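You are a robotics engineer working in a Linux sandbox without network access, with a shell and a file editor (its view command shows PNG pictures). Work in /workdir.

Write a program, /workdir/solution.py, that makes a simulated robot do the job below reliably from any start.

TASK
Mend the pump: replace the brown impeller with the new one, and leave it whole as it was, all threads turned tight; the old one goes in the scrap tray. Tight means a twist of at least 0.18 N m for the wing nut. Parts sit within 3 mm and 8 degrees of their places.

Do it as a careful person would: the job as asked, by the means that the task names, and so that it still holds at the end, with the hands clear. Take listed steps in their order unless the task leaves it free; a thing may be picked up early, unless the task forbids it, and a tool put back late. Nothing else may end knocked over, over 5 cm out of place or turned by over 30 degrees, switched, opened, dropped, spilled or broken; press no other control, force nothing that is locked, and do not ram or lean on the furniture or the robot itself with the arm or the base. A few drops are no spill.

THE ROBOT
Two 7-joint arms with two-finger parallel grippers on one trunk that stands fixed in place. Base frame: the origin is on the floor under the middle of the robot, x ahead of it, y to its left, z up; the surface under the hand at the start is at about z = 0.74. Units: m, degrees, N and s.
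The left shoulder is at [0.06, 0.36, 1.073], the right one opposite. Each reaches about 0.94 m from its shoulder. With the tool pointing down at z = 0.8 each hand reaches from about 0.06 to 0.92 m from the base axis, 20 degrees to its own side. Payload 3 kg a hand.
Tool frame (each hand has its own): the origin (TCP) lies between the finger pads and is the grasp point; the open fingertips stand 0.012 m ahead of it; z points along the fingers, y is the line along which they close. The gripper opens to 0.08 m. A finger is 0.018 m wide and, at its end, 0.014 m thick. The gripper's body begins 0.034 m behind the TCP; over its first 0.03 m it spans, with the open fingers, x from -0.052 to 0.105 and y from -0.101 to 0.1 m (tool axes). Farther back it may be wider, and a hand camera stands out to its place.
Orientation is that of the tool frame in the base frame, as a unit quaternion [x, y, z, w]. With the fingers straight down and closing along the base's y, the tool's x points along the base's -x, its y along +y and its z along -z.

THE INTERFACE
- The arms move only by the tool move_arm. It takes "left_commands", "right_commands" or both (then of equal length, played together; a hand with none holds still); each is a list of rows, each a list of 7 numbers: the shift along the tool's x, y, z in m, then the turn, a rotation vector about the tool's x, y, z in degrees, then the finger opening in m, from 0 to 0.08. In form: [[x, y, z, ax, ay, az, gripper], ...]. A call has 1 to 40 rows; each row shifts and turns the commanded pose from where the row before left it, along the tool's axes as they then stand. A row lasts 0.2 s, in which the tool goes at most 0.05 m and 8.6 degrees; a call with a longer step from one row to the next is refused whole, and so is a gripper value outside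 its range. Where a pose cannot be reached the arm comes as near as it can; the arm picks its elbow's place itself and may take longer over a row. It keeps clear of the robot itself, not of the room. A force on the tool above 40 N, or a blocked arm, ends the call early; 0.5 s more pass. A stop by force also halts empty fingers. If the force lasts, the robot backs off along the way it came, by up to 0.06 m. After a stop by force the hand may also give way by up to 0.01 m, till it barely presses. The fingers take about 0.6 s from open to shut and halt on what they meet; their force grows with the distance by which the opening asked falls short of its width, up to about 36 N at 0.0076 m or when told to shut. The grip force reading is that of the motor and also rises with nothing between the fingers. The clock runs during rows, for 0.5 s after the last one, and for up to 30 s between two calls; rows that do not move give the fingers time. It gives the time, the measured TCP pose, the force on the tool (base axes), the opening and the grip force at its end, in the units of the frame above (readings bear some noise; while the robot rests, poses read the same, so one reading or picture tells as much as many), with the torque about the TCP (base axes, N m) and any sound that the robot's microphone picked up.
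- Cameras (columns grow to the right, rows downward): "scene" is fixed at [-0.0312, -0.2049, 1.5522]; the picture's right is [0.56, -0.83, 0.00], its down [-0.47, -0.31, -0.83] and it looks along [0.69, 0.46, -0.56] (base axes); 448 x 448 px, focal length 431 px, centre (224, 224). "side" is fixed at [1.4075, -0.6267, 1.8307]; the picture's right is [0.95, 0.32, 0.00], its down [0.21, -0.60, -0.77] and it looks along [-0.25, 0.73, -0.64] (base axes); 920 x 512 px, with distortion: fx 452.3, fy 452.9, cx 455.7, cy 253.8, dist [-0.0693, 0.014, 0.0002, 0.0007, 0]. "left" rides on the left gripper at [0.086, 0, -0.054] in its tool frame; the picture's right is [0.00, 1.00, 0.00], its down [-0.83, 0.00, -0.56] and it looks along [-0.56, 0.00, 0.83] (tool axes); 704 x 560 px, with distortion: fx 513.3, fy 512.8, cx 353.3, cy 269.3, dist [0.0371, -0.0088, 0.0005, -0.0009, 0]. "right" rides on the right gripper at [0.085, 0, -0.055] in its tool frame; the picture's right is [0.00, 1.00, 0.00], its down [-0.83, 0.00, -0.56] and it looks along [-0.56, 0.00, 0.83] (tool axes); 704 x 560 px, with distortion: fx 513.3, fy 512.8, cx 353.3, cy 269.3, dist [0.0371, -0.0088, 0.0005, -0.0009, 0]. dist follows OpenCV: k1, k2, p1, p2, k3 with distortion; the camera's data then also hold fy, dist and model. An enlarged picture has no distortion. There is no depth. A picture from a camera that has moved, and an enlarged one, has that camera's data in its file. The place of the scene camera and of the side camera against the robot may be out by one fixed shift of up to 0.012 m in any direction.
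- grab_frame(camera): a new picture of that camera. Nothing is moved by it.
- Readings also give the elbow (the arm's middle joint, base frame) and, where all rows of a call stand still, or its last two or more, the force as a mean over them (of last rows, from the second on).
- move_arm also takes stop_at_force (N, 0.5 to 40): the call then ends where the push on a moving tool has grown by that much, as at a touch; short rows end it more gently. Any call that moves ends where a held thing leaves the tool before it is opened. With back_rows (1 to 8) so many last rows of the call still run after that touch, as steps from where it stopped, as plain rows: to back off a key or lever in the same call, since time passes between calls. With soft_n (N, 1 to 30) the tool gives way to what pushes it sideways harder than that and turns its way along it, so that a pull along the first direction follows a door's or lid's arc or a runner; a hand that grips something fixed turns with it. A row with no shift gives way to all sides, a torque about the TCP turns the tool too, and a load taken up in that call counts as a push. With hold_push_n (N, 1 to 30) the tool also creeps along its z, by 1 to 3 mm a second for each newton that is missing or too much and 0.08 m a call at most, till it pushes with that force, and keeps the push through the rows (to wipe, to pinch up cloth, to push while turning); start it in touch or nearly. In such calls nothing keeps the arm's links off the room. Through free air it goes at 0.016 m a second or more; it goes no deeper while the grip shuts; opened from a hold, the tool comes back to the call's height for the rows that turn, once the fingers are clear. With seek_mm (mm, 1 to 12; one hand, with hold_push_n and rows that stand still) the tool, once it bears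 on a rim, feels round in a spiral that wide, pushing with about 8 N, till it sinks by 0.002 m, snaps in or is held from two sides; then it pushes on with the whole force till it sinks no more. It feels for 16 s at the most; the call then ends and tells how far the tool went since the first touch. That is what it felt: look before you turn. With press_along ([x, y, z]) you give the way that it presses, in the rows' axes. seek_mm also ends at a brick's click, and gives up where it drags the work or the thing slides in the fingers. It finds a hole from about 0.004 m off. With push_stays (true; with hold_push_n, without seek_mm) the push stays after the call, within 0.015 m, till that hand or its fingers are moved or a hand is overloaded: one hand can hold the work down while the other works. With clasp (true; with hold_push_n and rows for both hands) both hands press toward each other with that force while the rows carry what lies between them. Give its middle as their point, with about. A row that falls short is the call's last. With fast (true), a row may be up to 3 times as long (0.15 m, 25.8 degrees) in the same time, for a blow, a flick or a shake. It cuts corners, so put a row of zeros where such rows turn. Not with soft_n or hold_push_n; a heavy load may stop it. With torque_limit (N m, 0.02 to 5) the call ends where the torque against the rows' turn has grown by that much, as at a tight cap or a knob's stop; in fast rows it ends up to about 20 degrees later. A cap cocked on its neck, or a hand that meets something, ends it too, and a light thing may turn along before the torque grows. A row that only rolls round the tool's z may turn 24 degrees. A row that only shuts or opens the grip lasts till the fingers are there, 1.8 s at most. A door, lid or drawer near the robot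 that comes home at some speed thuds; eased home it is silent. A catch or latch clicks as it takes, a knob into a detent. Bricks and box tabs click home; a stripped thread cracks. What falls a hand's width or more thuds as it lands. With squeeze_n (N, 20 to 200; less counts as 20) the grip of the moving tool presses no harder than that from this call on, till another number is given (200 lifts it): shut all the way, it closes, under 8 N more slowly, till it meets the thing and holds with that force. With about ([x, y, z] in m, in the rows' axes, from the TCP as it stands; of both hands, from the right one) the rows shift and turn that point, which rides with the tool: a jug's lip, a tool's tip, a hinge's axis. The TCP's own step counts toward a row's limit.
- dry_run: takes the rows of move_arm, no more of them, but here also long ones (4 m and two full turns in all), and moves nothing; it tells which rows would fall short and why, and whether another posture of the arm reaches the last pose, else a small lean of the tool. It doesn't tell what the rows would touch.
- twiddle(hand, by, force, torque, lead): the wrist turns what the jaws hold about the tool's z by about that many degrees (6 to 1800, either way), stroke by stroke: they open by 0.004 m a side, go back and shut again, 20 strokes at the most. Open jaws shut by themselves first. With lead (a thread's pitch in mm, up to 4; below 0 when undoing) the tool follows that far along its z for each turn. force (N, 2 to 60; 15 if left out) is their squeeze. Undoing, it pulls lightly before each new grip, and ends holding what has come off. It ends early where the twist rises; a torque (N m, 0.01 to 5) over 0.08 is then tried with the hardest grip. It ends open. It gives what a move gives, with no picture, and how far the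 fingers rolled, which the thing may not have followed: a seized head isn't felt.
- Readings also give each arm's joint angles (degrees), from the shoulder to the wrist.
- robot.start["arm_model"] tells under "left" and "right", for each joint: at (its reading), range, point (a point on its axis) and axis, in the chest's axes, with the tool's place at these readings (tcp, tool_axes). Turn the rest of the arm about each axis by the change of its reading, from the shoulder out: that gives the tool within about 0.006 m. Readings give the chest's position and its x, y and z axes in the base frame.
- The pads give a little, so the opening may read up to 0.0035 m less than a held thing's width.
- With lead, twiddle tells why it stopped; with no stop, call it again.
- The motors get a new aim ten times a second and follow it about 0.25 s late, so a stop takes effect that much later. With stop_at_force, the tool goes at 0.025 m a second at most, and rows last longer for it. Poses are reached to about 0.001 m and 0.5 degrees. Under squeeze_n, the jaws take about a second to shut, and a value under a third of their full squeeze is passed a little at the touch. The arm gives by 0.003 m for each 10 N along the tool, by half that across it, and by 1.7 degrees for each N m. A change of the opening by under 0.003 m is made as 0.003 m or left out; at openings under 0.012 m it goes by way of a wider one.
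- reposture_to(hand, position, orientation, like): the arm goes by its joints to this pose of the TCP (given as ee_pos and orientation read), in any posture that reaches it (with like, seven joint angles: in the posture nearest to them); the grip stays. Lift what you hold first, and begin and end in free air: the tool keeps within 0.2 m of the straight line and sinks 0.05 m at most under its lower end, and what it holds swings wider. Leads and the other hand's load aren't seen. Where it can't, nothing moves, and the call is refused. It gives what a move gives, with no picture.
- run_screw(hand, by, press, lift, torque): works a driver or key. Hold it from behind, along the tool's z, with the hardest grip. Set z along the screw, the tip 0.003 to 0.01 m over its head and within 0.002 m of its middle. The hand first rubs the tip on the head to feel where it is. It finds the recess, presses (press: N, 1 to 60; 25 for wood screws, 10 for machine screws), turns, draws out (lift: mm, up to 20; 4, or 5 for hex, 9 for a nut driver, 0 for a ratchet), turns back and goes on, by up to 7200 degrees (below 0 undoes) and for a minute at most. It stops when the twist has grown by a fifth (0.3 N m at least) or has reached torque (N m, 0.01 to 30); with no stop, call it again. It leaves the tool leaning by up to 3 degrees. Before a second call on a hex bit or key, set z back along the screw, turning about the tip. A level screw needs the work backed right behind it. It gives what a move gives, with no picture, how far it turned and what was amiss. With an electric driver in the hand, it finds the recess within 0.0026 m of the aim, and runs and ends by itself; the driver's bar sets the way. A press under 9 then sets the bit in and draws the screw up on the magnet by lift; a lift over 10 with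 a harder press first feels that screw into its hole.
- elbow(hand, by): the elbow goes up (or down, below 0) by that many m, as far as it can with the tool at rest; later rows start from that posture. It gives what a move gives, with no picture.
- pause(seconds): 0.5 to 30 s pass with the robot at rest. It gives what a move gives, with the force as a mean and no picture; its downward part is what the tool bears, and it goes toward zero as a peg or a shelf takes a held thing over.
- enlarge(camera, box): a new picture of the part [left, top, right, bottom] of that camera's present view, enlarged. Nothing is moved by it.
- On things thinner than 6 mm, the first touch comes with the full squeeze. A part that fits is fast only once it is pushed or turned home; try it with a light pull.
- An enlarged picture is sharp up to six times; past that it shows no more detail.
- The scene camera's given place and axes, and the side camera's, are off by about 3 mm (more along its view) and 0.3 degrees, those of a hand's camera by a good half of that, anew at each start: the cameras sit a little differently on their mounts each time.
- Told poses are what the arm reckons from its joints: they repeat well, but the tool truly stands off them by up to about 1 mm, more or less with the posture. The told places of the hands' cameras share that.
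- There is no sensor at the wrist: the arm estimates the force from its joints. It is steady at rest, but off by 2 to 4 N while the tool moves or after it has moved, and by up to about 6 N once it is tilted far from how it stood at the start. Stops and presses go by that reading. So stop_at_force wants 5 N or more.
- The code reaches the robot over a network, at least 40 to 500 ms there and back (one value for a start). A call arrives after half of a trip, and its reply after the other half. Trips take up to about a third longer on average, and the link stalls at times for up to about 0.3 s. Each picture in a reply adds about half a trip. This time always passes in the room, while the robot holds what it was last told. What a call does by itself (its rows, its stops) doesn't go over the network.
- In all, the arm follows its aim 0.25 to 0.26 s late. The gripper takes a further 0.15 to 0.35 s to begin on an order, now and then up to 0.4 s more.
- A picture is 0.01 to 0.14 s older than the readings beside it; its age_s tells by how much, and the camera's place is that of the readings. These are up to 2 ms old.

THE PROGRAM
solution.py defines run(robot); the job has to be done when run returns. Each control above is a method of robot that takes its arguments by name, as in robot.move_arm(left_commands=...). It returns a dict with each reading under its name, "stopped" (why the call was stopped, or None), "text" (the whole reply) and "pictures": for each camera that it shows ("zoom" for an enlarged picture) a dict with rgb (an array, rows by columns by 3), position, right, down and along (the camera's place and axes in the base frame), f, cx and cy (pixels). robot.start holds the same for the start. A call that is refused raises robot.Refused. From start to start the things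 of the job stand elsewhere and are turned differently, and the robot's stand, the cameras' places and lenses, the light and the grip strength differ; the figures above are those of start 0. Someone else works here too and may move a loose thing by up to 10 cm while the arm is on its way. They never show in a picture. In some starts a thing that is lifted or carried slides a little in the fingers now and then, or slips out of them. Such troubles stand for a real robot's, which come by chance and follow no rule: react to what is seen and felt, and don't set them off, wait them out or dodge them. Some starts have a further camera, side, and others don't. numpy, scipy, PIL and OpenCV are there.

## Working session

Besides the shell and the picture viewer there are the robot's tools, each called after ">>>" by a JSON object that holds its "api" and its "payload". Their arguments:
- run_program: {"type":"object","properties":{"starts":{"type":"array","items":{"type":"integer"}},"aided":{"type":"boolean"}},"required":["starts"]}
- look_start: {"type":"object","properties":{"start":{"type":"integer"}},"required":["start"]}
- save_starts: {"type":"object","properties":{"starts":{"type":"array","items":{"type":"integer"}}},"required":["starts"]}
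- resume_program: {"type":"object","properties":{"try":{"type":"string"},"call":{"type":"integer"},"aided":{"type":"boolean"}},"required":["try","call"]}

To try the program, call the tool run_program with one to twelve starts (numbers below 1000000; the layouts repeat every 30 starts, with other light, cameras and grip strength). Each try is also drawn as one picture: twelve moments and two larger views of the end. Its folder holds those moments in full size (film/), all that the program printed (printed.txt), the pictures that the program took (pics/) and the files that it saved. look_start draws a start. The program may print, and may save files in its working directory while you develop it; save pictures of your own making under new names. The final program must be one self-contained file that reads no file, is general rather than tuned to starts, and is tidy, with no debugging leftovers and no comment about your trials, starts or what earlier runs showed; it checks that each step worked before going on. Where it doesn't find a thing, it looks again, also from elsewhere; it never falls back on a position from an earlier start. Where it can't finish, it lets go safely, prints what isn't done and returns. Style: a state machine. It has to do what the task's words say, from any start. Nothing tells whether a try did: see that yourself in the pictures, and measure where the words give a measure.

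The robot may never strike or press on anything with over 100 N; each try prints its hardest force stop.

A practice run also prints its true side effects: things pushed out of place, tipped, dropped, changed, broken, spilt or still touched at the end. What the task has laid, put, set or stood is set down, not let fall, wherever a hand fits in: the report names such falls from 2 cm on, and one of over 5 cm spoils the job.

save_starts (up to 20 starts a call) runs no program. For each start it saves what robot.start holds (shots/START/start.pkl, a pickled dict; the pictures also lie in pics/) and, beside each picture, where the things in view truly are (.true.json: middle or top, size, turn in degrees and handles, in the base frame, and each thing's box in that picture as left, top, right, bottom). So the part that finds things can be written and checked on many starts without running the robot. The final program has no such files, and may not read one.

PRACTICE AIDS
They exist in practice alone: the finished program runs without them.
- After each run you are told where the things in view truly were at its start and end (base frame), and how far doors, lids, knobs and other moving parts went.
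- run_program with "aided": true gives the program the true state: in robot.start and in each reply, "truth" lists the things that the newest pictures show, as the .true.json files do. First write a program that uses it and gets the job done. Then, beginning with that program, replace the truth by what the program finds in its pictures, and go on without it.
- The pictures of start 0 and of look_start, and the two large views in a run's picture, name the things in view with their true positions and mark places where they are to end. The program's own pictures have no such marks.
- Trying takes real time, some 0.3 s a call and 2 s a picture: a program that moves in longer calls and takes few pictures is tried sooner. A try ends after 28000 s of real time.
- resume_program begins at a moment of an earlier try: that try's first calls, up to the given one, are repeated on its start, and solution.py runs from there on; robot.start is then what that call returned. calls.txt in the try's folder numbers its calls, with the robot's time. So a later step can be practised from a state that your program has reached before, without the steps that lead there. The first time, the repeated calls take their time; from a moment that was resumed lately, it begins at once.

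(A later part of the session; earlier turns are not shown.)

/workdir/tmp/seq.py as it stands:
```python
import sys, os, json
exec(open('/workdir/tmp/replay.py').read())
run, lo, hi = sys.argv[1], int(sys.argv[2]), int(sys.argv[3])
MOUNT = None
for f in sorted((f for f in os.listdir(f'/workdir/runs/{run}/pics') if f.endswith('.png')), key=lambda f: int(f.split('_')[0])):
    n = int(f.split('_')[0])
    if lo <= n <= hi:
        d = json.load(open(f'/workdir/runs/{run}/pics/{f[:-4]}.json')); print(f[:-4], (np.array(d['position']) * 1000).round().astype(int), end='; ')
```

>>> {"api": "run_program", "payload": {"starts": [140,141,142,143,144,145,147,148,149,151]}}

```text
start 140: the program ran to its end; ended at 1611 s after 841 calls; force stops 0; side effects: none; picture: runs/057_start140/film.png
truly, at the start (base frame, m): drain pump motor middle [0.691, 0.101, 0.784], turned -96.0 degrees; impeller middle [0.499, -0.019, 0.762], turned 84.0 degrees; pump housing middle [0.69, 0.101, 0.832], turned -96.0 degrees; wing nut middle [0.74, 0.095, 0.817], turned -96.0 degrees; wing nut middle [0.663, 0.15, 0.817], turned -96.0 degrees; wing nut middle [0.653, 0.059, 0.817], turned -96.0 degrees; scrap tray top [0.663, -0.269, 0.754], turned -91.0 degrees; scrap tray middle [0.663, -0.269, 0.761], turned -91.0 degrees; green parts board middle [0.626, 0.022, 0.745], turned -91.0 degrees
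truly, at the end (base frame, m): drain pump motor middle [0.691, 0.101, 0.784], turned -96.0 degrees; impeller middle [0.687, 0.101, 0.817], turned 84.0 degrees; pump housing middle [0.69, 0.1, 0.832], turned -97.0 degrees; wing nut middle [0.741, 0.095, 0.817], turned -123.0 degrees; wing nut middle [0.664, 0.15, 0.817], turned -5.0 degrees; wing nut middle [0.653, 0.059, 0.817], turned -68.0 degrees; brown impeller middle [0.652, -0.259, 0.766], turned -59.0 degrees; scrap tray top [0.663, -0.269, 0.754], turned -91.0 degrees
The twist on wing nut 1 is 0.33 N m.
The twist on wing nut 2 is 0.33 N m.
The twist on wing nut 3 is 0.32 N m.
The pump is mended.

start 141: the program ran to its end; ended at 1381 s after 818 calls; force stops 0; side effects: none; picture: runs/057_start141/film.png
truly, at the start (base frame, m): drain pump motor middle [0.582, 0.197, 0.784], turned -34.0 degrees; impeller middle [0.583, -0.004, 0.762], turned 162.0 degrees; pump housing middle [0.581, 0.197, 0.832], turned -34.0 degrees; wing nut middle [0.61, 0.239, 0.817], turned -34.0 degrees; wing nut middle [0.526, 0.196, 0.817], turned -34.0 degrees; wing nut middle [0.602, 0.145, 0.817], turned -34.0 degrees; scrap tray top [0.522, -0.105, 0.754], turned 0.0 degrees; scrap tray middle [0.522, -0.105, 0.761], turned 0.0 degrees; green parts board middle [0.588, 0.159, 0.745], turned -89.0 degrees; drain pump leaflet middle [0.868, 0.159, 0.873], turned -93.0 degrees
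truly, at the end (base frame, m): drain pump motor middle [0.582, 0.197, 0.784], turned -34.0 degrees; impeller middle [0.58, 0.194, 0.817], turned -124.0 degrees; pump housing middle [0.582, 0.197, 0.832], turned -34.0 degrees; wing nut middle [0.61, 0.239, 0.817], turned 121.0 degrees; wing nut middle [0.526, 0.196, 0.817], turned -117.0 degrees; wing nut middle [0.602, 0.145, 0.817], turned 179.0 degrees; brown impeller middle [0.52, -0.105, 0.766], turned -103.0 degrees; scrap tray top [0.522, -0.105, 0.754], turned 0.0 degrees
The twist on wing nut 1 is 0.32 N m.
The twist on wing nut 2 is 0.29 N m.
The twist on wing nut 3 is 0.30 N m.
The pump is mended.

start 142: the program ran to its end; ended at 1742 s after 971 calls; force stops 2, the hardest at 42 N; side effects: none; picture: runs/057_start142/film.png
truly, at the start (base frame, m): drain pump motor middle [0.663, 0.175, 0.784], turned -88.0 degrees; impeller middle [0.532, -0.002, 0.762], turned -83.0 degrees; pump housing middle [0.662, 0.175, 0.832], turned -88.0 degrees; wing nut middle [0.713, 0.176, 0.817], turned -88.0 degrees; wing nut middle [0.629, 0.219, 0.817], turned -88.0 degrees; wing nut middle [0.632, 0.128, 0.817], turned -88.0 degrees; scrap tray top [0.711, -0.118, 0.754], turned -92.0 degrees; scrap tray middle [0.711, -0.118, 0.761], turned -92.0 degrees; green parts board middle [0.682, 0.174, 0.745], turned -92.0 degrees
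truly, at the end (base frame, m): drain pump motor middle [0.663, 0.174, 0.784], turned -88.0 degrees; pump housing middle [0.662, 0.174, 0.832], turned -89.0 degrees; wing nut middle [0.713, 0.175, 0.817], turned 47.0 degrees; wing nut middle [0.629, 0.219, 0.817], turned 4.0 degrees; wing nut middle [0.632, 0.127, 0.817], turned 117.0 degrees; brown impeller middle [0.711, -0.119, 0.766], turned -20.0 degrees; scrap tray top [0.711, -0.118, 0.754], turned -92.0 degrees
take_off_nuts: the wing nut 1 slipped out of the fingers
take_off_nuts: the pump was not where it had been
take_off_nuts: the pump was not where it had been
press_new_impeller: the new impeller is not home
press_new_impeller: the new impeller is not home
press_new_impeller: the new impeller is not home
put_on_nuts: the wing nut 1 has shifted in the fingers
The twist on wing nut 1 is 0.30 N m.
The twist on wing nut 2 is 0.29 N m.
The twist on wing nut 3 is 0.29 N m.
put_pump_back: the pump is not back in its place
The pump is mended.

start 143: the program ran to its end; ended at 1709 s after 865 calls; force stops 0; side effects: none; picture: runs/057_start143/film.png
truly, at the start (base frame, m): drain pump motor middle [0.644, 0.021, 0.784], turned -69.0 degrees; impeller middle [0.467, -0.096, 0.762], turned 95.0 degrees; pump housing middle [0.643, 0.02, 0.832], turned -69.0 degrees; wing nut middle [0.69, 0.038, 0.817], turned -69.0 degrees; wing nut middle [0.597, 0.052, 0.817], turned -69.0 degrees; wing nut middle [0.629, -0.034, 0.817], turned -69.0 degrees; scrap tray top [0.623, -0.183, 0.754], turned -90.0 degrees; scrap tray middle [0.623, -0.183, 0.761], turned -90.0 degrees; green parts board middle [0.585, 0.108, 0.745], turned -90.0 degrees
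truly, at the end (base frame, m): drain pump motor middle [0.644, 0.021, 0.784], turned -69.0 degrees; impeller middle [0.64, 0.019, 0.816], turned 111.0 degrees; pump housing middle [0.643, 0.02, 0.832], turned -69.0 degrees; wing nut middle [0.69, 0.038, 0.817], turned 89.0 degrees; wing nut middle [0.597, 0.052, 0.817], turned 20.0 degrees; wing nut middle [0.629, -0.034, 0.817], turned 123.0 degrees; brown impeller middle [0.622, -0.182, 0.766], turned -103.0 degrees; scrap tray top [0.623, -0.183, 0.754], turned -90.0 degrees
The twist on wing nut 1 is 0.30 N m.
The twist on wing nut 2 is 0.41 N m.
The twist on wing nut 3 is 0.34 N m.
The pump is mended.

start 144: the program ran to its end; ended at 1872 s after 967 calls; force stops 0; side effects: none; picture: runs/057_start144/film.png
truly, at the start (base frame, m): drain pump motor middle [0.569, 0.143, 0.784], turned -64.0 degrees; impeller middle [0.617, -0.164, 0.762], turned 12.0 degrees; pump housing middle [0.569, 0.143, 0.832], turned -64.0 degrees; wing nut middle [0.614, 0.165, 0.817], turned -64.0 degrees; wing nut middle [0.52, 0.171, 0.817], turned -64.0 degrees; wing nut middle [0.56, 0.088, 0.817], turned -64.0 degrees; scrap tray top [0.631, -0.263, 0.754], turned -91.0 degrees; scrap tray middle [0.631, -0.263, 0.761], turned -91.0 degrees; green parts board middle [0.594, 0.027, 0.745], turned -91.0 degrees; drain pump leaflet middle [0.881, 0.04, 0.873], turned -90.0 degrees
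truly, at the end (base frame, m): drain pump motor middle [0.569, 0.143, 0.784], turned -64.0 degrees; impeller middle [0.566, 0.141, 0.816], turned 26.0 degrees; pump housing middle [0.569, 0.143, 0.832], turned -65.0 degrees; wing nut middle [0.614, 0.165, 0.817], turned 91.0 degrees; wing nut middle [0.52, 0.17, 0.817], turned -148.0 degrees; wing nut middle [0.56, 0.088, 0.817], turned 148.0 degrees; brown impeller middle [0.634, -0.265, 0.766], turned 0.0 degrees; scrap tray top [0.631, -0.263, 0.754], turned -91.0 degrees
fit_new_impeller: the left hand cannot get at the new impeller
put_on_nuts: the wing nut 1 slipped out of the fingers
The twist on wing nut 1 is 0.31 N m.
The twist on wing nut 2 is 0.40 N m.
The twist on wing nut 3 is 0.28 N m.
The pump is mended.

start 145: the program ran to its end; ended at 1385 s after 812 calls; force stops 0; side effects: none; picture: runs/057_start145/film.png
truly, at the start (base frame, m): drain pump motor middle [0.578, 0.066, 0.784], turned -70.0 degrees; impeller middle [0.447, -0.097, 0.762], turned 23.0 degrees; pump housing middle [0.578, 0.066, 0.832], turned -70.0 degrees; wing nut middle [0.625, 0.083, 0.817], turned -70.0 degrees; wing nut middle [0.532, 0.098, 0.817], turned -70.0 degrees; wing nut middle [0.563, 0.012, 0.817], turned -70.0 degrees; scrap tray top [0.541, -0.196, 0.754], turned -86.0 degrees; scrap tray middle [0.541, -0.196, 0.761], turned -86.0 degrees; green parts board middle [0.588, 0.038, 0.745], turned -87.0 degrees; drain pump leaflet middle [0.874, 0.032, 0.873], turned -89.0 degrees
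truly, at the end (base frame, m): drain pump motor middle [0.578, 0.066, 0.784], turned -70.0 degrees; impeller middle [0.574, 0.064, 0.816], turned 20.0 degrees; pump housing middle [0.577, 0.065, 0.832], turned -70.0 degrees; wing nut middle [0.625, 0.083, 0.817], turned 82.0 degrees; wing nut middle [0.531, 0.098, 0.817], turned 26.0 degrees; wing nut middle [0.562, 0.012, 0.817], turned 143.0 degrees; brown impeller middle [0.542, -0.195, 0.766], turned -62.0 degrees; scrap tray top [0.541, -0.196, 0.754], turned -86.0 degrees
The twist on wing nut 1 is 0.52 N m.
The twist on wing nut 2 is 0.41 N m.
The twist on wing nut 3 is 0.28 N m.
The pump is mended.

start 147: the program ran to its end; ended at 1719 s after 877 calls; force stops 0; side effects: none; picture: runs/057_start147/film.png
truly, at the start (base frame, m): drain pump motor middle [0.786, 0.193, 0.784], turned -111.0 degrees; impeller middle [0.761, -0.098, 0.762], turned -161.0 degrees; pump housing middle [0.786, 0.193, 0.832], turned -111.0 degrees; wing nut middle [0.833, 0.175, 0.817], turned -111.0 degrees; wing nut middle [0.772, 0.247, 0.817], turned -111.0 degrees; wing nut middle [0.74, 0.161, 0.817], turned -111.0 degrees; scrap tray top [0.642, -0.138, 0.754], turned -114.0 degrees; scrap tray middle [0.642, -0.138, 0.761], turned -114.0 degrees; green parts board middle [0.747, 0.09, 0.745], turned -91.0 degrees
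truly, at the end (base frame, m): drain pump motor middle [0.787, 0.2, 0.784], turned -113.0 degrees; pump housing middle [0.787, 0.2, 0.832], turned -113.0 degrees; wing nut middle [0.833, 0.181, 0.817], turned -137.0 degrees; wing nut middle [0.775, 0.255, 0.817], turned 152.0 degrees; wing nut middle [0.74, 0.17, 0.817], turned -88.0 degrees; brown impeller middle [0.646, -0.138, 0.766], turned -113.0 degrees; scrap tray top [0.642, -0.138, 0.754], turned -114.0 degrees
The twist on wing nut 1 is 0.30 N m.
The twist on wing nut 2 is 0.29 N m.
put_on_nuts: the left hand cannot get at the wing nut 3
The twist on wing nut 3 is 0.33 N m.
The pump is mended.

start 148: the program ran to its end; ended at 1481 s after 907 calls; force stops 0; side effects: none; picture: runs/057_start148/film.png
truly, at the start (base frame, m): drain pump motor middle [0.735, 0.186, 0.784], turned -49.0 degrees; impeller middle [0.586, -0.009, 0.762], turned 35.0 degrees; pump housing middle [0.735, 0.186, 0.832], turned -49.0 degrees; wing nut middle [0.773, 0.219, 0.817], turned -49.0 degrees; wing nut middle [0.68, 0.199, 0.817], turned -49.0 degrees; wing nut middle [0.74, 0.13, 0.817], turned -49.0 degrees; scrap tray top [0.731, -0.075, 0.754], turned -90.0 degrees; scrap tray middle [0.731, -0.075, 0.761], turned -90.0 degrees; green parts board middle [0.69, 0.214, 0.745], turned -90.0 degrees
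truly, at the end (base frame, m): drain pump motor middle [0.735, 0.187, 0.784], turned -49.0 degrees; impeller middle [0.733, 0.184, 0.816], turned -139.0 degrees; pump housing middle [0.735, 0.187, 0.832], turned -49.0 degrees; wing nut middle [0.773, 0.219, 0.817], turned 98.0 degrees; wing nut middle [0.681, 0.2, 0.817], turned 39.0 degrees; wing nut middle [0.741, 0.131, 0.817], turned 166.0 degrees; brown impeller middle [0.73, -0.076, 0.766], turned -17.0 degrees; scrap tray top [0.731, -0.075, 0.754], turned -90.0 degrees
fit_housing: the housing slipped out of the fingers
The twist on wing nut 1 is 0.42 N m.
The twist on wing nut 2 is 0.38 N m.
The twist on wing nut 3 is 0.28 N m.
The pump is mended.

start 149: the program ran to its end; ended at 1342 s after 793 calls; force stops 0; side effects: none; picture: runs/057_start149/film.png
truly, at the start (base frame, m): drain pump motor middle [0.637, 0.217, 0.784], turned -111.0 degrees; impeller middle [0.617, -0.008, 0.762], turned -110.0 degrees; pump housing middle [0.636, 0.217, 0.832], turned -111.0 degrees; wing nut middle [0.684, 0.199, 0.817], turned -111.0 degrees; wing nut middle [0.623, 0.271, 0.817], turned -111.0 degrees; wing nut middle [0.59, 0.186, 0.817], turned -111.0 degrees; scrap tray top [0.683, -0.105, 0.754], turned -91.0 degrees; green parts board middle [0.649, 0.185, 0.745], turned -91.0 degrees
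truly, at the end (base frame, m): drain pump motor middle [0.637, 0.217, 0.784], turned -111.0 degrees; impeller middle [0.633, 0.219, 0.816], turned -22.0 degrees; pump housing middle [0.636, 0.217, 0.832], turned -112.0 degrees; wing nut middle [0.683, 0.199, 0.817], turned 42.0 degrees; wing nut middle [0.623, 0.272, 0.817], turned 164.0 degrees; wing nut middle [0.59, 0.186, 0.817], turned -81.0 degrees; brown impeller middle [0.684, -0.106, 0.766], turned -125.0 degrees; scrap tray top [0.683, -0.105, 0.754], turned -91.0 degrees
The twist on wing nut 1 is 0.30 N m.
The twist on wing nut 2 is 0.31 N m.
The twist on wing nut 3 is 0.32 N m.
The pump is mended.

start 151: the program ran to its end; ended at 1632 s after 804 calls; force stops 0; side effects: none; picture: runs/057_start151/film.png
truly, at the start (base frame, m): drain pump motor middle [0.754, 0.203, 0.784], turned -103.0 degrees; impeller middle [0.734, -0.048, 0.762], turned 162.0 degrees; pump housing middle [0.754, 0.203, 0.832], turned -103.0 degrees; wing nut middle [0.803, 0.192, 0.817], turned -103.0 degrees; wing nut middle [0.732, 0.254, 0.817], turned -103.0 degrees; wing nut middle [0.712, 0.165, 0.817], turned -103.0 degrees; scrap tray top [0.736, -0.178, 0.754], turned -89.0 degrees
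truly, at the end (base frame, m): drain pump motor middle [0.754, 0.204, 0.784], turned -103.0 degrees; impeller middle [0.75, 0.204, 0.816], turned 167.0 degrees; pump housing middle [0.754, 0.203, 0.832], turned -103.0 degrees; wing nut middle [0.803, 0.193, 0.817], turned -132.0 degrees; wing nut middle [0.732, 0.256, 0.817], turned 175.0 degrees; wing nut middle [0.712, 0.166, 0.817], turned -69.0 degrees; brown impeller middle [0.738, -0.178, 0.766], turned -37.0 degrees; scrap tray top [0.736, -0.178, 0.754], turned -89.0 degrees
The twist on wing nut 1 is 0.34 N m.
The twist on wing nut 2 is 0.30 N m.
The twist on wing nut 3 is 0.30 N m.
The pump is mended.
```

```bash
cd /workdir; md5sum solution.py; echo 142; python3 tmp/seq.py 057_start142 100 215; echo; echo; python3 tmp/seq.py 057_start142 370 560; echo; echo 147; python3 tmp/seq.py 057_start147 330 470; echo; echo;  python3 tmp/seq.py 057_start147 880 1000
```

```text
893eccd8bd6753ce86cf3c57cb4bfc96  solution.py
142
100_left [786 218 906]; 104_left [639 134 906]; 107_left [785 220 906]; 121_left [709 260 948]; 122_zoom [709 260 948]; 124_left [709 260 948]; 125_zoom [709 260 948]; 127_left [786 217 907]; 132_left [709 262 947]; 135_left [674 253 946]; 136_zoom [674 253 946]; 139_left [760 246 906]; 143_left [673 253 948]; 147_left [648 232 947]; 148_zoom [648 232 947]; 150_left [730 259 907]; 154_left [648 232 948]; 155_zoom [648 232 948]; 158_left [699 259 907]; 169_zoom [615 394 871]; 170_left [615 394 871]; 176_left [622 198 948]; 177_zoom [622 198 948]; 179_left [718  84 900]; 186_left [723 127 900]; 190_left [718 146 901]; 195_left [717 146 902]; 199_left [718 146 902]; 204_left [718 146 903]; 208_left [717 146 903]; 213_left [717 146 904]; 

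387_left [692   8 998]; 389_zoom [692   8 998]; 392_left [695 -19 839]; 397_left [693  -2 976]; 399_left [462  46 901]; 401_zoom [464  50 859]; 406_zoom [464  49 867]; 408_left [613  89 949]; 411_left [614  89 912]; 412_zoom [614  89 912]; 421_left [656 202 946]; 422_zoom [656 202 946]; 431_left [654 201 945]; 432_zoom [654 201 945]; 434_left [607 140 947]; 435_zoom [607 140 947]; 443_left [607 139 946]; 444_zoom [607 139 946]; 446_left [734 197 946]; 447_zoom [734 197 946]; 452_left [733 197 945]; 453_zoom [733 197 945]; 456_left [656 201 946]; 457_zoom [656 201 946]; 465_left [656 202 945]; 466_zoom [656 202 945]; 468_left [684 374 928]; 470_left [681 373 886]; 472_left [681 373 929]; 474_left [698 321 928]; 476_left [698 321 886]; 482_left [699 321 894]; 485_left [637 189 978]; 487_left [637 189 940]; 494_left [655 200 971]; 496_left [615 393 900]; 498_zoom [614 392 857]; 503_zoom [614 392 865]; 505_left [632 204 948]; 507_zoom [631 204 909]; 510_zoom [672 378 863]; 511_left [672 378 863]; 517_left [674 374 899]; 519_zoom [684 378 856]; 527_zoom [682 379 865]; 529_left [631 205 950]; 531_zoom [631 204 912]; 542_left [631 205 947]; 543_zoom [631 205 947]; 545_left [631 205 905]; 549_left [636 134 905]; 553_left [636 134 905]; 557_left [636 134 904]; 
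147
330_left [713 280 992]; 332_left [719 270 946]; 333_zoom [719 270 946]; 351_left [628  -3 997]; 352_zoom [628  -3 997]; 354_left [687 -45 837]; 361_left [634 -19 977]; 365_right [838 -65 908]; 367_right [ 789 -175  907]; 369_right [ 680 -126  907]; 371_right [729 -16 908]; 373_right [ 724 -176  903]; 375_zoom [ 724 -176  861]; 383_zoom [779 -51 873]; 384_right [779 -51 873]; 391_left [662  71 902]; 393_zoom [660  73 860]; 402_zoom [660  73 867]; 404_left [686 163 951]; 406_left [686 164 913]; 407_zoom [686 164 913]; 416_left [720 270 947]; 417_zoom [720 270 947]; 426_left [719 271 945]; 427_zoom [719 271 945]; 429_left [628 401 929]; 431_left [629 402 887]; 438_left [628 399 895]; 440_left [684 229 978]; 442_left [685 229 940]; 452_left [720 271 972]; 454_left [728  93 901]; 456_zoom [730  93 859]; 462_zoom [730  93 865]; 464_left [784  98 950]; 466_zoom [784  98 914]; 

883_left [670 175 901]; 895_left [671 177 900]; 906_left [717 296 900]; 916_left [742 302 901]; 926_left [698 286 947]; 927_zoom [698 286 947]; 929_left [713 282 981]; 939_left [704 226 982]; 941_left [634 -19 977]; 943_left [721 303 999]; 
```

>>> {"api": "save_starts", "payload": {"starts": [142,147]}}

```text
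shots/142: start.pkl, pics/000_scene.true.json, pics/000_right.true.json, pics/000_left.true.json, pics/000_side.true.json
shots/147: start.pkl, pics/000_scene.true.json, pics/000_right.true.json, pics/000_left.true.json, pics/000_side.true.json
```

```bash
cd /workdir; md5sum solution.py tmp/final_057.py; ls; ls tries 2>/dev/null | tail -15; cat tmp/mont2.py; cat tmp/replay.py
```

```text
893eccd8bd6753ce86cf3c57cb4bfc96  solution.py
893eccd8bd6753ce86cf3c57cb4bfc96  tmp/final_057.py
build.py
dev_parts.py
devv.py
ed.py
lg.sh
lib0.py
lib1.py
mont.py
ortho.py
pics
runs
shots
show.py
sm.sh
solution.py
src
src_bak_0200
src_bak_0955
src_bak_1800
start0
tmp
import sys
from PIL import Image, ImageDraw
d,cols,w=sys.argv[1],int(sys.argv[2]),int(sys.argv[3]); h=int(w*0.8)
import glob
files=[f for n in sys.argv[4:] for f in sorted(glob.glob(f'/workdir/runs/{d}/pics/{n}_*.png'))]
M=Image.new('RGB',(cols*w,-(-len(files)//cols)*h))
for i,f in enumerate(files):
    im=Image.open(f).convert('RGB').resize((w,h)); ImageDraw.Draw(im).text((4,4),f.split('/')[-1],fill=(255,255,0)); M.paste(im,(i%cols*w,i//cols*h))
M.save('/workdir/tmp/m.png')
import sys, json, pickle, glob
exec(open(__import__('os').environ.get('DEVPY', '/workdir/tmp/dev.py')).read())
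class R:
    Refused = RuntimeError
    def __init__(s, n): s.start = pickle.load(open(f'/workdir/shots/{n}/start.pkl', 'rb'))
    def grab_frame(s, camera): return {'pictures': {camera: s.pic}}
def load(run, n):
    f = glob.glob(f'/workdir/runs/{run}/pics/{n:03d}_*.png')[0]
    d = json.load(open(f[:-4] + '.json')); d['rgb'] = cv2.imread(f)[:, :, ::-1].copy(); return d
def view_of(job, run, n, width):
    arm = job.arm; arm.robot.pic = load(run, n); arm.reading = dict(arm.reading, **{arm.side + '_width': width})
    return job.look(arm)
def draw(view, items):
    im = view.rgb.copy()
    for sh, fr in items:
        p = view.edges_of(sh, fr)[0]
        for q in view.project(carry(fr, p)): cv2.circle(im, (int(q[0] * 16), int(q[1] * 16)), 16, (255, 0, 0), -1, cv2.LINE_AA, 4)
    return im[:, :, ::-1]
def calibrated(run, n, nums):
    job = Repair(R(n)); job.travel = lambda *a: None; seq = iter(nums); look = job.look
    def nxt(arm):
        arm.robot.pic = load(run, next(seq)); return look(arm)
    job.look = nxt; job.survey(); job.calibrate(); job.look = look
    return job
```

```bash
cd /workdir; ls runs | tail -12; python3 tmp/mont2.py 057_start142 3 560 422 432 444 453 465 466; cp tmp/m.png tmp/m142.png; python3 tmp/mont2.py 057_start147 2 700 426 427; cp tmp/m.png tmp/m147.png; cat runs/057_start142/printed.txt | tail -30
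```

```text
054_start129
056_start122
057_start140
057_start141
057_start142
057_start143
057_start144
057_start145
057_start147
057_start148
057_start149
057_start151
take_off_nuts: the wing nut 1 slipped out of the fingers
take_off_nuts: the pump was not where it had been
take_off_nuts: the pump was not where it had been
press_new_impeller: the new impeller is not home
press_new_impeller: the new impeller is not home
press_new_impeller: the new impeller is not home
put_on_nuts: the wing nut 1 has shifted in the fingers
The twist on wing nut 1 is 0.30 N m.
The twist on wing nut 2 is 0.29 N m.
The twist on wing nut 3 is 0.29 N m.
put_pump_back: the pump is not back in its place
The pump is mended.
```

View /workdir/tmp/m142.png

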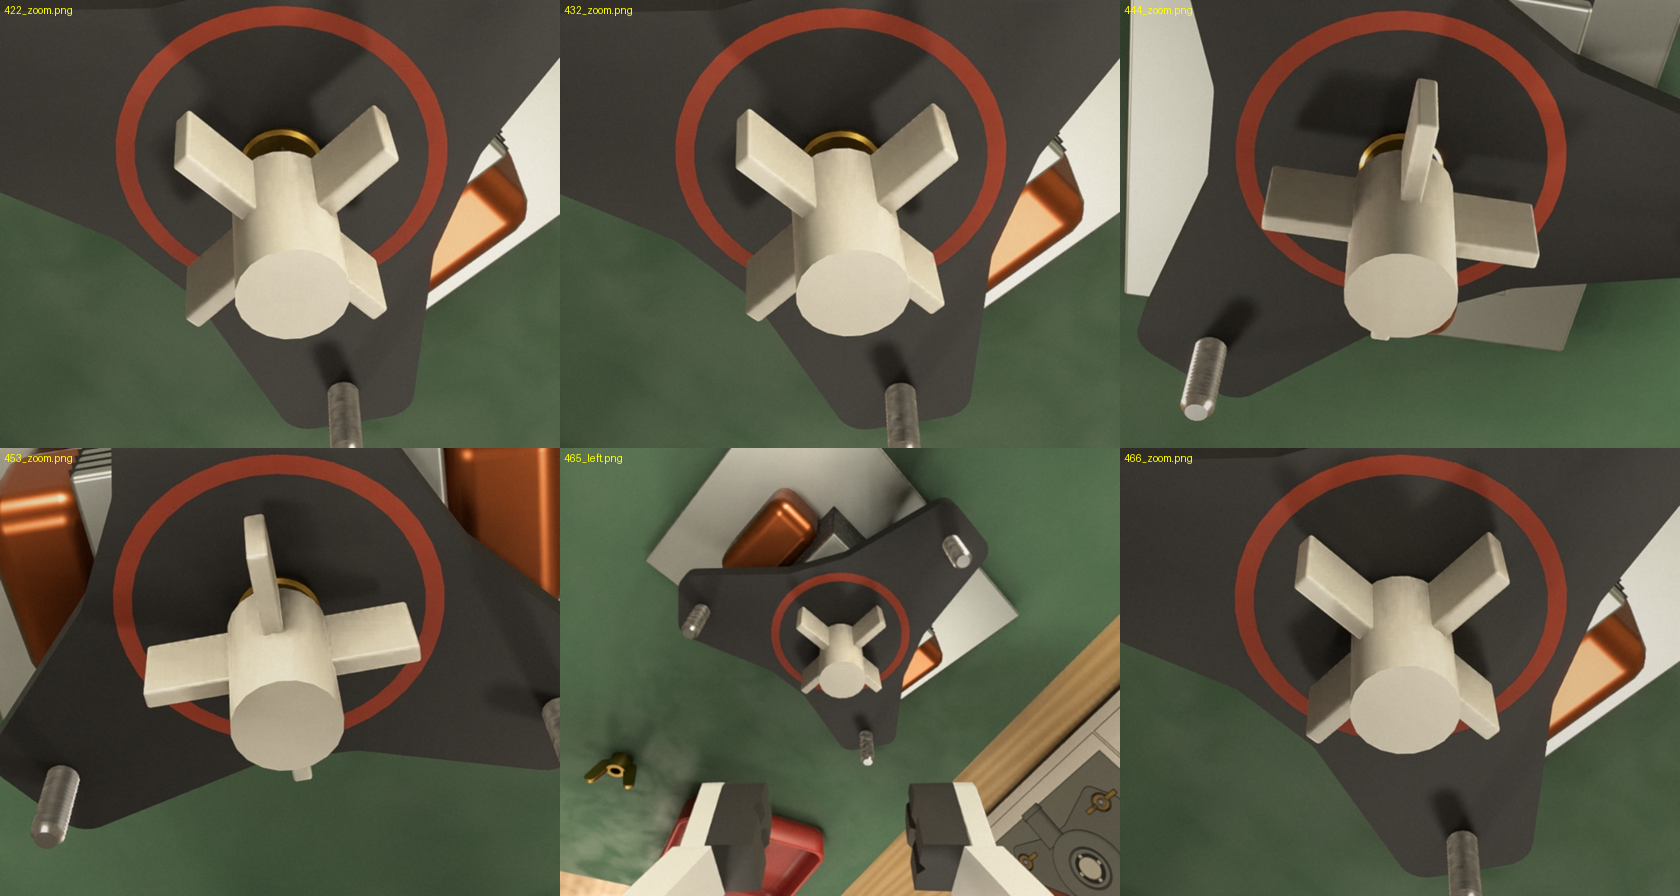

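View /workdir/tmp/m147.png

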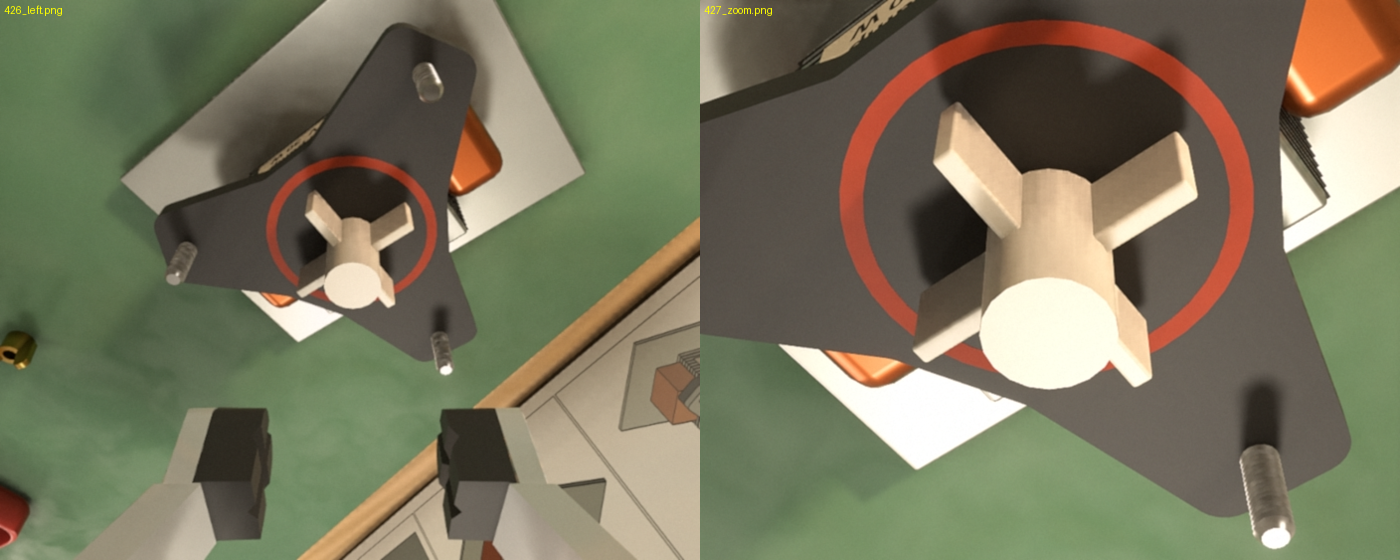

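```bash
cd /workdir; ls runs/057_start140; grep -n "def press_new_impeller" -A60 solution.py; grep -n "def put_pump_back" -A45 solution.py
```

```text
calls.txt
film
film.png
pics
printed.txt
solution.py
2252:    def press_new_impeller(self):
2253-        new = self.bench.new
2254-        if new.place != 'pump':
2255-            return 'fit_new_impeller'
2256-        self.sight_seated(new)
2257-        self.press_home(new)
2258-        if self.sight_seated(new) > 1.5 * MM:
2259-            raise Trouble('the new impeller is not home')
2260-        return 'fit_housing'
2261-
2262-    def fit_housing(self):
2263-        housing = self.bench.housing
2264-        if housing.place != 'pump':
2265-            self.bring(housing, [self.bench.seat(housing)])
2266-            if self.slip_over(housing, 0, STUD_TOP - HOUSING_SEAT) > 2.5 * MM:
2267-                raise Trouble('the housing does not go down the studs')
2268-            self.leave_on_pump(housing)
2269-        if self.sight_seated(housing) > 2 * MM:
2270-            housing.place = 'bench'
2271-            raise Trouble('the housing does not sit on its seal')
2272-        return 'put_on_nuts'
2273-
2274-    def put_on_nuts(self):
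2275-        loose = [nut for nut in self.bench.nuts if nut not in self.tight]
2276-        if not loose:
2277-            return 'put_pump_back'
2278-        awkward = [nut for nut in loose if nut.place == 'bench' and self.grasp_for(self.arm, nut) is None]
2279-        nut = min(loose, key=lambda nut: (nut.place == 'lost', nut in awkward))
2280-        if nut in awkward and self.tight and self.setbacks % 2 and self.bench.from_pump(nut) < 0.25:
2281-            self.carry_away_from(nut)
2282-        if nut.place != 'pump':
2283-            self.start_nut(nut)
2284-        self.screw_down(nut)
2285-        self.tighten(nut)
2286-        if self.sight_seated(nut) > THREAD_PITCH:
2287-            raise Trouble(f'{nut.name} is not down on the housing')
2288-        self.tight.add(nut)
2289-        return 'put_on_nuts'
2290-
2291-    def put_pump_back(self):
2292-        def astray(shift, degrees):
2293-            away = gap(self.bench.motor.pose, self.home)
2294-            return np.linalg.norm(away[:2]) > shift or abs(away[5]) > np.radians(degrees)
2295-
2296-        if astray(0.0025, 4):
2297-            self.carry_pump(self.home)
2298-            if astray(0.008, 7):
2299-                raise Trouble('the pump is not back in its place')
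2300-        return 'inspect'
2301-
2302-    def inspect(self):
2303-        self.scrap()
2304-        self.sight_pump(self.look_down_on(self.arm, self.bench.motor.middle, 0.16))
2305-        return 'done'
2306-
2307-
2308-def run(robot):
2309-    Repair(robot).work()
2291:    def put_pump_back(self):
2292-        def astray(shift, degrees):
2293-            away = gap(self.bench.motor.pose, self.home)
2294-            return np.linalg.norm(away[:2]) > shift or abs(away[5]) > np.radians(degrees)
2295-
2296-        if astray(0.0025, 4):
2297-            self.carry_pump(self.home)
2298-            if astray(0.008, 7):
2299-                raise Trouble('the pump is not back in its place')
2300-        return 'inspect'
2301-
2302-    def inspect(self):
2303-        self.scrap()
2304-        self.sight_pump(self.look_down_on(self.arm, self.bench.motor.middle, 0.16))
2305-        return 'done'
2306-
2307-
2308-def run(robot):
2309-    Repair(robot).work()
```

```bash
cd /workdir; for s in 140 141 142 143 144 145 147 148 149 151; do echo "== $s"; cat runs/057_start$s/printed.txt; tail -1 runs/057_start$s/calls.txt | cut -c1-120; done; cat tmp/seq.py
```

```text
== 140
The twist on wing nut 1 is 0.33 N m.
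The twist on wing nut 2 is 0.33 N m.
The twist on wing nut 3 is 0.32 N m.
The pump is mended.
841 1611.0 s move_arm
== 141
The twist on wing nut 1 is 0.32 N m.
The twist on wing nut 2 is 0.29 N m.
The twist on wing nut 3 is 0.30 N m.
The pump is mended.
818 1380.8 s move_arm
== 142
take_off_nuts: the wing nut 1 slipped out of the fingers
take_off_nuts: the pump was not where it had been
take_off_nuts: the pump was not where it had been
press_new_impeller: the new impeller is not home
press_new_impeller: the new impeller is not home
press_new_impeller: the new impeller is not home
put_on_nuts: the wing nut 1 has shifted in the fingers
The twist on wing nut 1 is 0.30 N m.
The twist on wing nut 2 is 0.29 N m.
The twist on wing nut 3 is 0.29 N m.
put_pump_back: the pump is not back in its place
The pump is mended.
971 1742.3 s move_arm
== 143
The twist on wing nut 1 is 0.30 N m.
The twist on wing nut 2 is 0.41 N m.
The twist on wing nut 3 is 0.34 N m.
The pump is mended.
865 1709.3 s move_arm
== 144
fit_new_impeller: the left hand cannot get at the new impeller
put_on_nuts: the wing nut 1 slipped out of the fingers
The twist on wing nut 1 is 0.31 N m.
The twist on wing nut 2 is 0.40 N m.
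The twist on wing nut 3 is 0.28 N m.
The pump is mended.
967 1871.6 s move_arm
== 145
The twist on wing nut 1 is 0.52 N m.
The twist on wing nut 2 is 0.41 N m.
The twist on wing nut 3 is 0.28 N m.
The pump is mended.
812 1384.8 s move_arm
== 147
The twist on wing nut 1 is 0.30 N m.
The twist on wing nut 2 is 0.29 N m.
put_on_nuts: the left hand cannot get at the wing nut 3
The twist on wing nut 3 is 0.33 N m.
The pump is mended.
877 1718.3 s move_arm
== 148
fit_housing: the housing slipped out of the fingers
The twist on wing nut 1 is 0.42 N m.
The twist on wing nut 2 is 0.38 N m.
The twist on wing nut 3 is 0.28 N m.
The pump is mended.
907 1480.9 s move_arm
== 149
The twist on wing nut 1 is 0.30 N m.
The twist on wing nut 2 is 0.31 N m.
The twist on wing nut 3 is 0.32 N m.
The pump is mended.
793 1342.3 s move_arm
== 151
The twist on wing nut 1 is 0.34 N m.
The twist on wing nut 2 is 0.30 N m.
The twist on wing nut 3 is 0.30 N m.
The pump is mended.
804 1631.4 s move_arm
import sys, os, json
exec(open('/workdir/tmp/replay.py').read())
run, lo, hi = sys.argv[1], int(sys.argv[2]), int(sys.argv[3])
MOUNT = None
for f in sorted((f for f in os.listdir(f'/workdir/runs/{run}/pics') if f.endswith('.png')), key=lambda f: int(f.split('_')[0])):
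    n = int(f.split('_')[0])
    if lo <= n <= hi:
        d = json.load(open(f'/workdir/runs/{run}/pics/{f[:-4]}.json')); print(f[:-4], (np.array(d['position']) * 1000).round().astype(int), end='; ')
```

```bash
cd /workdir; grep -n "def sight_seated" -A40 solution.py; grep -n "def carry_pump" -A75 solution.py; grep -n "def press_home" -A25 solution.py
```

```text
1725:    def sight_seated(self, part):
1726-        """Measures a part on the pump, after a setback from another side. Returns its height over its seat."""
1727-        arm, bench = self.arm, self.bench
1728-        part.place = 'pump'
1729-        arm.opening = SLOT if part.shape is NUT else part.opening
1730-        yaw = self.side_yaw(part, (0, 55, -55)[self.setbacks % 3])
1731-        self.travel(arm, upright(*bench.seat(part)[:3, 3], yaw) @ pose((0, 0, part.grip_height + 0.06)))
1732-        view = self.look(arm)
1733-        self.sight_pump(view)
1734-        seat = bench.seat(part)
1735-        if part.is_small:
1736-            view = arm.look(carry(raised(seat, 0.003), part.shape.middle), 1.4 * part.shape.radius)
1737-        if part.shape is NUT:
1738-            poses = [frame for lift in (0, 3, 6) for frame in part.turned(raised(seat, lift * MM), 20)]
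1739-            sigma = spread(0.12, 4, 1.5, 15)
1740-        else:
1741-            poses, sigma = [raised(seat, lift * MM) for lift in (0, 4, 8, 12)], spread(0.3, 4, 2, 3)
1742-        others = bench.others(part, *[] if part.is_small else [bench.old, bench.new])
1743-        guess = best_fit(view, part.shape, poses, sigma, (((3, 2), 4), ((2, 1, 0.6), 1)), others)
1744-        if guess.score < (0.7 if part.shape is NUT else 0.55):
1745-            part.place = 'lost'
1746-            raise Trouble(f'the {part.name} is not seen on the pump')
1747-        part.pose = upright(*seat[:2, 3], guess.pose[2, 3], heading(guess.pose))
1748-        return self.lift_of(part)
1749-
1750-    def lift_of(self, part):
1751-        return part.pose[2, 3] - self.bench.seat(part)[2, 3]
1752-
1753-    def find_again(self, part):
1754-        """Looks for a lost part: a small one on its seat if it was last there, else all about."""
1755-        bench = self.bench
1756-        if part.is_small and np.linalg.norm(gap(part.pose, bench.seat(part))[:2]) < 0.012:
1757-            with suppress(Trouble):
1758-                self.sight_seated(part)
1759-                return
1760-        self.search(part)
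1761-
1762-    # -- bringing parts to the pump
1763-
1764-    def bring(self, part, goals=()):
1765-        """Gets the part into the working hand, straight and fit for one of the goals."""
1697:    def carry_pump(self, goal):
1698-        """Carries the closed pump by the housing's neck, just clear of the board."""
1699-        arm, bench = self.arm, self.bench
1700-        self.grasp(arm, bench.housing, [raised(goal, HOUSING_SEAT)])
1701-        start, held = bench.motor.pose, inverse(arm.pose) @ bench.motor.pose
1702-        arm.rise(0.010, 0.002).rest(2).swing(start[:3, 3], wrap(heading(goal) - heading(start)), 2)
1703-        if arm.line(pose((*gap(goal, start)[:2], 0)) @ arm.aim, 0.004).rest(2).run():
1704-            arm.rise(-0.010, 0.002).rest(2).run()
1705-        placed = arm.pose @ held
1706-        bench.put_motor(upright(*placed[:2, 3], BOARD_Z, heading(placed)))
1707-        arm.jaws(bench.housing.opening).rest(1).line(raised(arm.aim, 0.07), 0.02).rest().run()
1708-        self.sight_pump(self.look(arm))
1709-
1710-    def carry_away_from(self, part):
1711-        """Moves the closed pump off a small part that lies too near it, if there is room."""
1712-        ways = bearing(self.bench.motor.middle - part.middle) + np.array([0, 35, -35, 70, -70])
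1713-        for goal in self.free_places(0.05, ways, part):
1714-            if self.spare_at_studs(self.arm, goal) > 0.015:
1715-                return self.carry_pump(goal)
1716-
1717-    def side_yaw(self, part, roll=0):
1718-        """A yaw of the hand over the part's seat from which the camera sees the whole pump."""
1719-        seat = self.bench.seat(part)[:3, 3]
1720-        middle = self.arm.middle_yaw(seat) + roll
1721-        if part not in self.bench.nuts:
1722-            return middle
1723-        return middle + wrap(bearing(seat - self.bench.motor.pose[:3, 3]) + 90 - middle, 180)
1724-
1725-    def sight_seated(self, part):
1726-        """Measures a part on the pump, after a setback from another side. Returns its height over its seat."""
1727-        arm, bench = self.arm, self.bench
1728-        part.place = 'pump'
1729-        arm.opening = SLOT if part.shape is NUT else part.opening
1730-        yaw = self.side_yaw(part, (0, 55, -55)[self.setbacks % 3])
1731-        self.travel(arm, upright(*bench.seat(part)[:3, 3], yaw) @ pose((0, 0, part.grip_height + 0.06)))
1732-        view = self.look(arm)
1733-        self.sight_pump(view)
1734-        seat = bench.seat(part)
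1735-        if part.is_small:
1736-            view = arm.look(carry(raised(seat, 0.003), part.shape.middle), 1.4 * part.shape.radius)
1737-        if part.shape is NUT:
1738-            poses = [frame for lift in (0, 3, 6) for frame in part.turned(raised(seat, lift * MM), 20)]
1739-            sigma = spread(0.12, 4, 1.5, 15)
1740-        else:
1741-            poses, sigma = [raised(seat, lift * MM) for lift in (0, 4, 8, 12)], spread(0.3, 4, 2, 3)
1742-        others = bench.others(part, *[] if part.is_small else [bench.old, bench.new])
1743-        guess = best_fit(view, part.shape, poses, sigma, (((3, 2), 4), ((2, 1, 0.6), 1)), others)
1744-        if guess.score < (0.7 if part.shape is NUT else 0.55):
1745-            part.place = 'lost'
1746-            raise Trouble(f'the {part.name} is not seen on the pump')
1747-        part.pose = upright(*seat[:2, 3], guess.pose[2, 3], heading(guess.pose))
1748-        return self.lift_of(part)
1749-
1750-    def lift_of(self, part):
1751-        return part.pose[2, 3] - self.bench.seat(part)[2, 3]
1752-
1753-    def find_again(self, part):
1754-        """Looks for a lost part: a small one on its seat if it was last there, else all about."""
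1755-        bench = self.bench
1756-        if part.is_small and np.linalg.norm(gap(part.pose, bench.seat(part))[:2]) < 0.012:
1757-            with suppress(Trouble):
1758-                self.sight_seated(part)
1759-                return
1760-        self.search(part)
1761-
1762-    # -- bringing parts to the pump
1763-
1764-    def bring(self, part, goals=()):
1765-        """Gets the part into the working hand, straight and fit for one of the goals."""
1766-        arm = self.arm
1767-        for attempt in range(8):
1768-            if part.place == 'lost':
1769-                self.search(part)
1770-            movers = [mover for mover in self.arms if self.grasp_for(mover, part) is not None]
1771-            if self.grasp_for(arm, part, goals=goals) is not None:
1772-                self.pick(arm, part, goals)
1873:    def press_home(self, impeller):
1874-        """Presses on the hub with the shut fingertips, till the impeller sinks no more."""
1875-        arm = self.arm
1876-        hub = carry(impeller.pose, (0, 0, 25 * MM + TIPS))
1877-        above = upright(*hub, heading(arm.aim)) @ pose((0, 0, 0.004))
1878-        arm.opening = 0.0
1879-        arm.go(above)
1880-        arm.settle(above)
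1881-        arm.lower(self.lift_of(impeller) + 0.024, 0.001, min(PRESS_FORCE + 4 * self.setbacks, 40))
1882-        arm.line(raised(above, 0.01), 0.008).run()
1883-
1884-    def tray_pose(self, arm):
1885-        """Where this arm can stand the brown impeller in the tray, or None."""
1886-        old, tray = self.bench.old, self.bench.tray
1887-        obstacles = self.bench.obstacles(old, tray)
1888-        inward = np.r_[unit(arm.shoulder[:2] - tray.pose[:2, 3]), 0]
1889-        for offset in (0, 0.01, 0.02):
1890-            point = carry(tray.pose, (0, 0, TRAY_FLOOR)) + offset * inward
1891-            frame = self.drop_pose(arm, old, point, obstacles, 0.008)
1892-            if frame is not None:
1893-                return frame
1894-        return None
1895-
1896-    def lay_in_tray(self, arm):
1897-        """Sets the held impeller into the tray, or where the other arm can take it on."""
1898-        old, tray = self.bench.old, self.bench.tray
```

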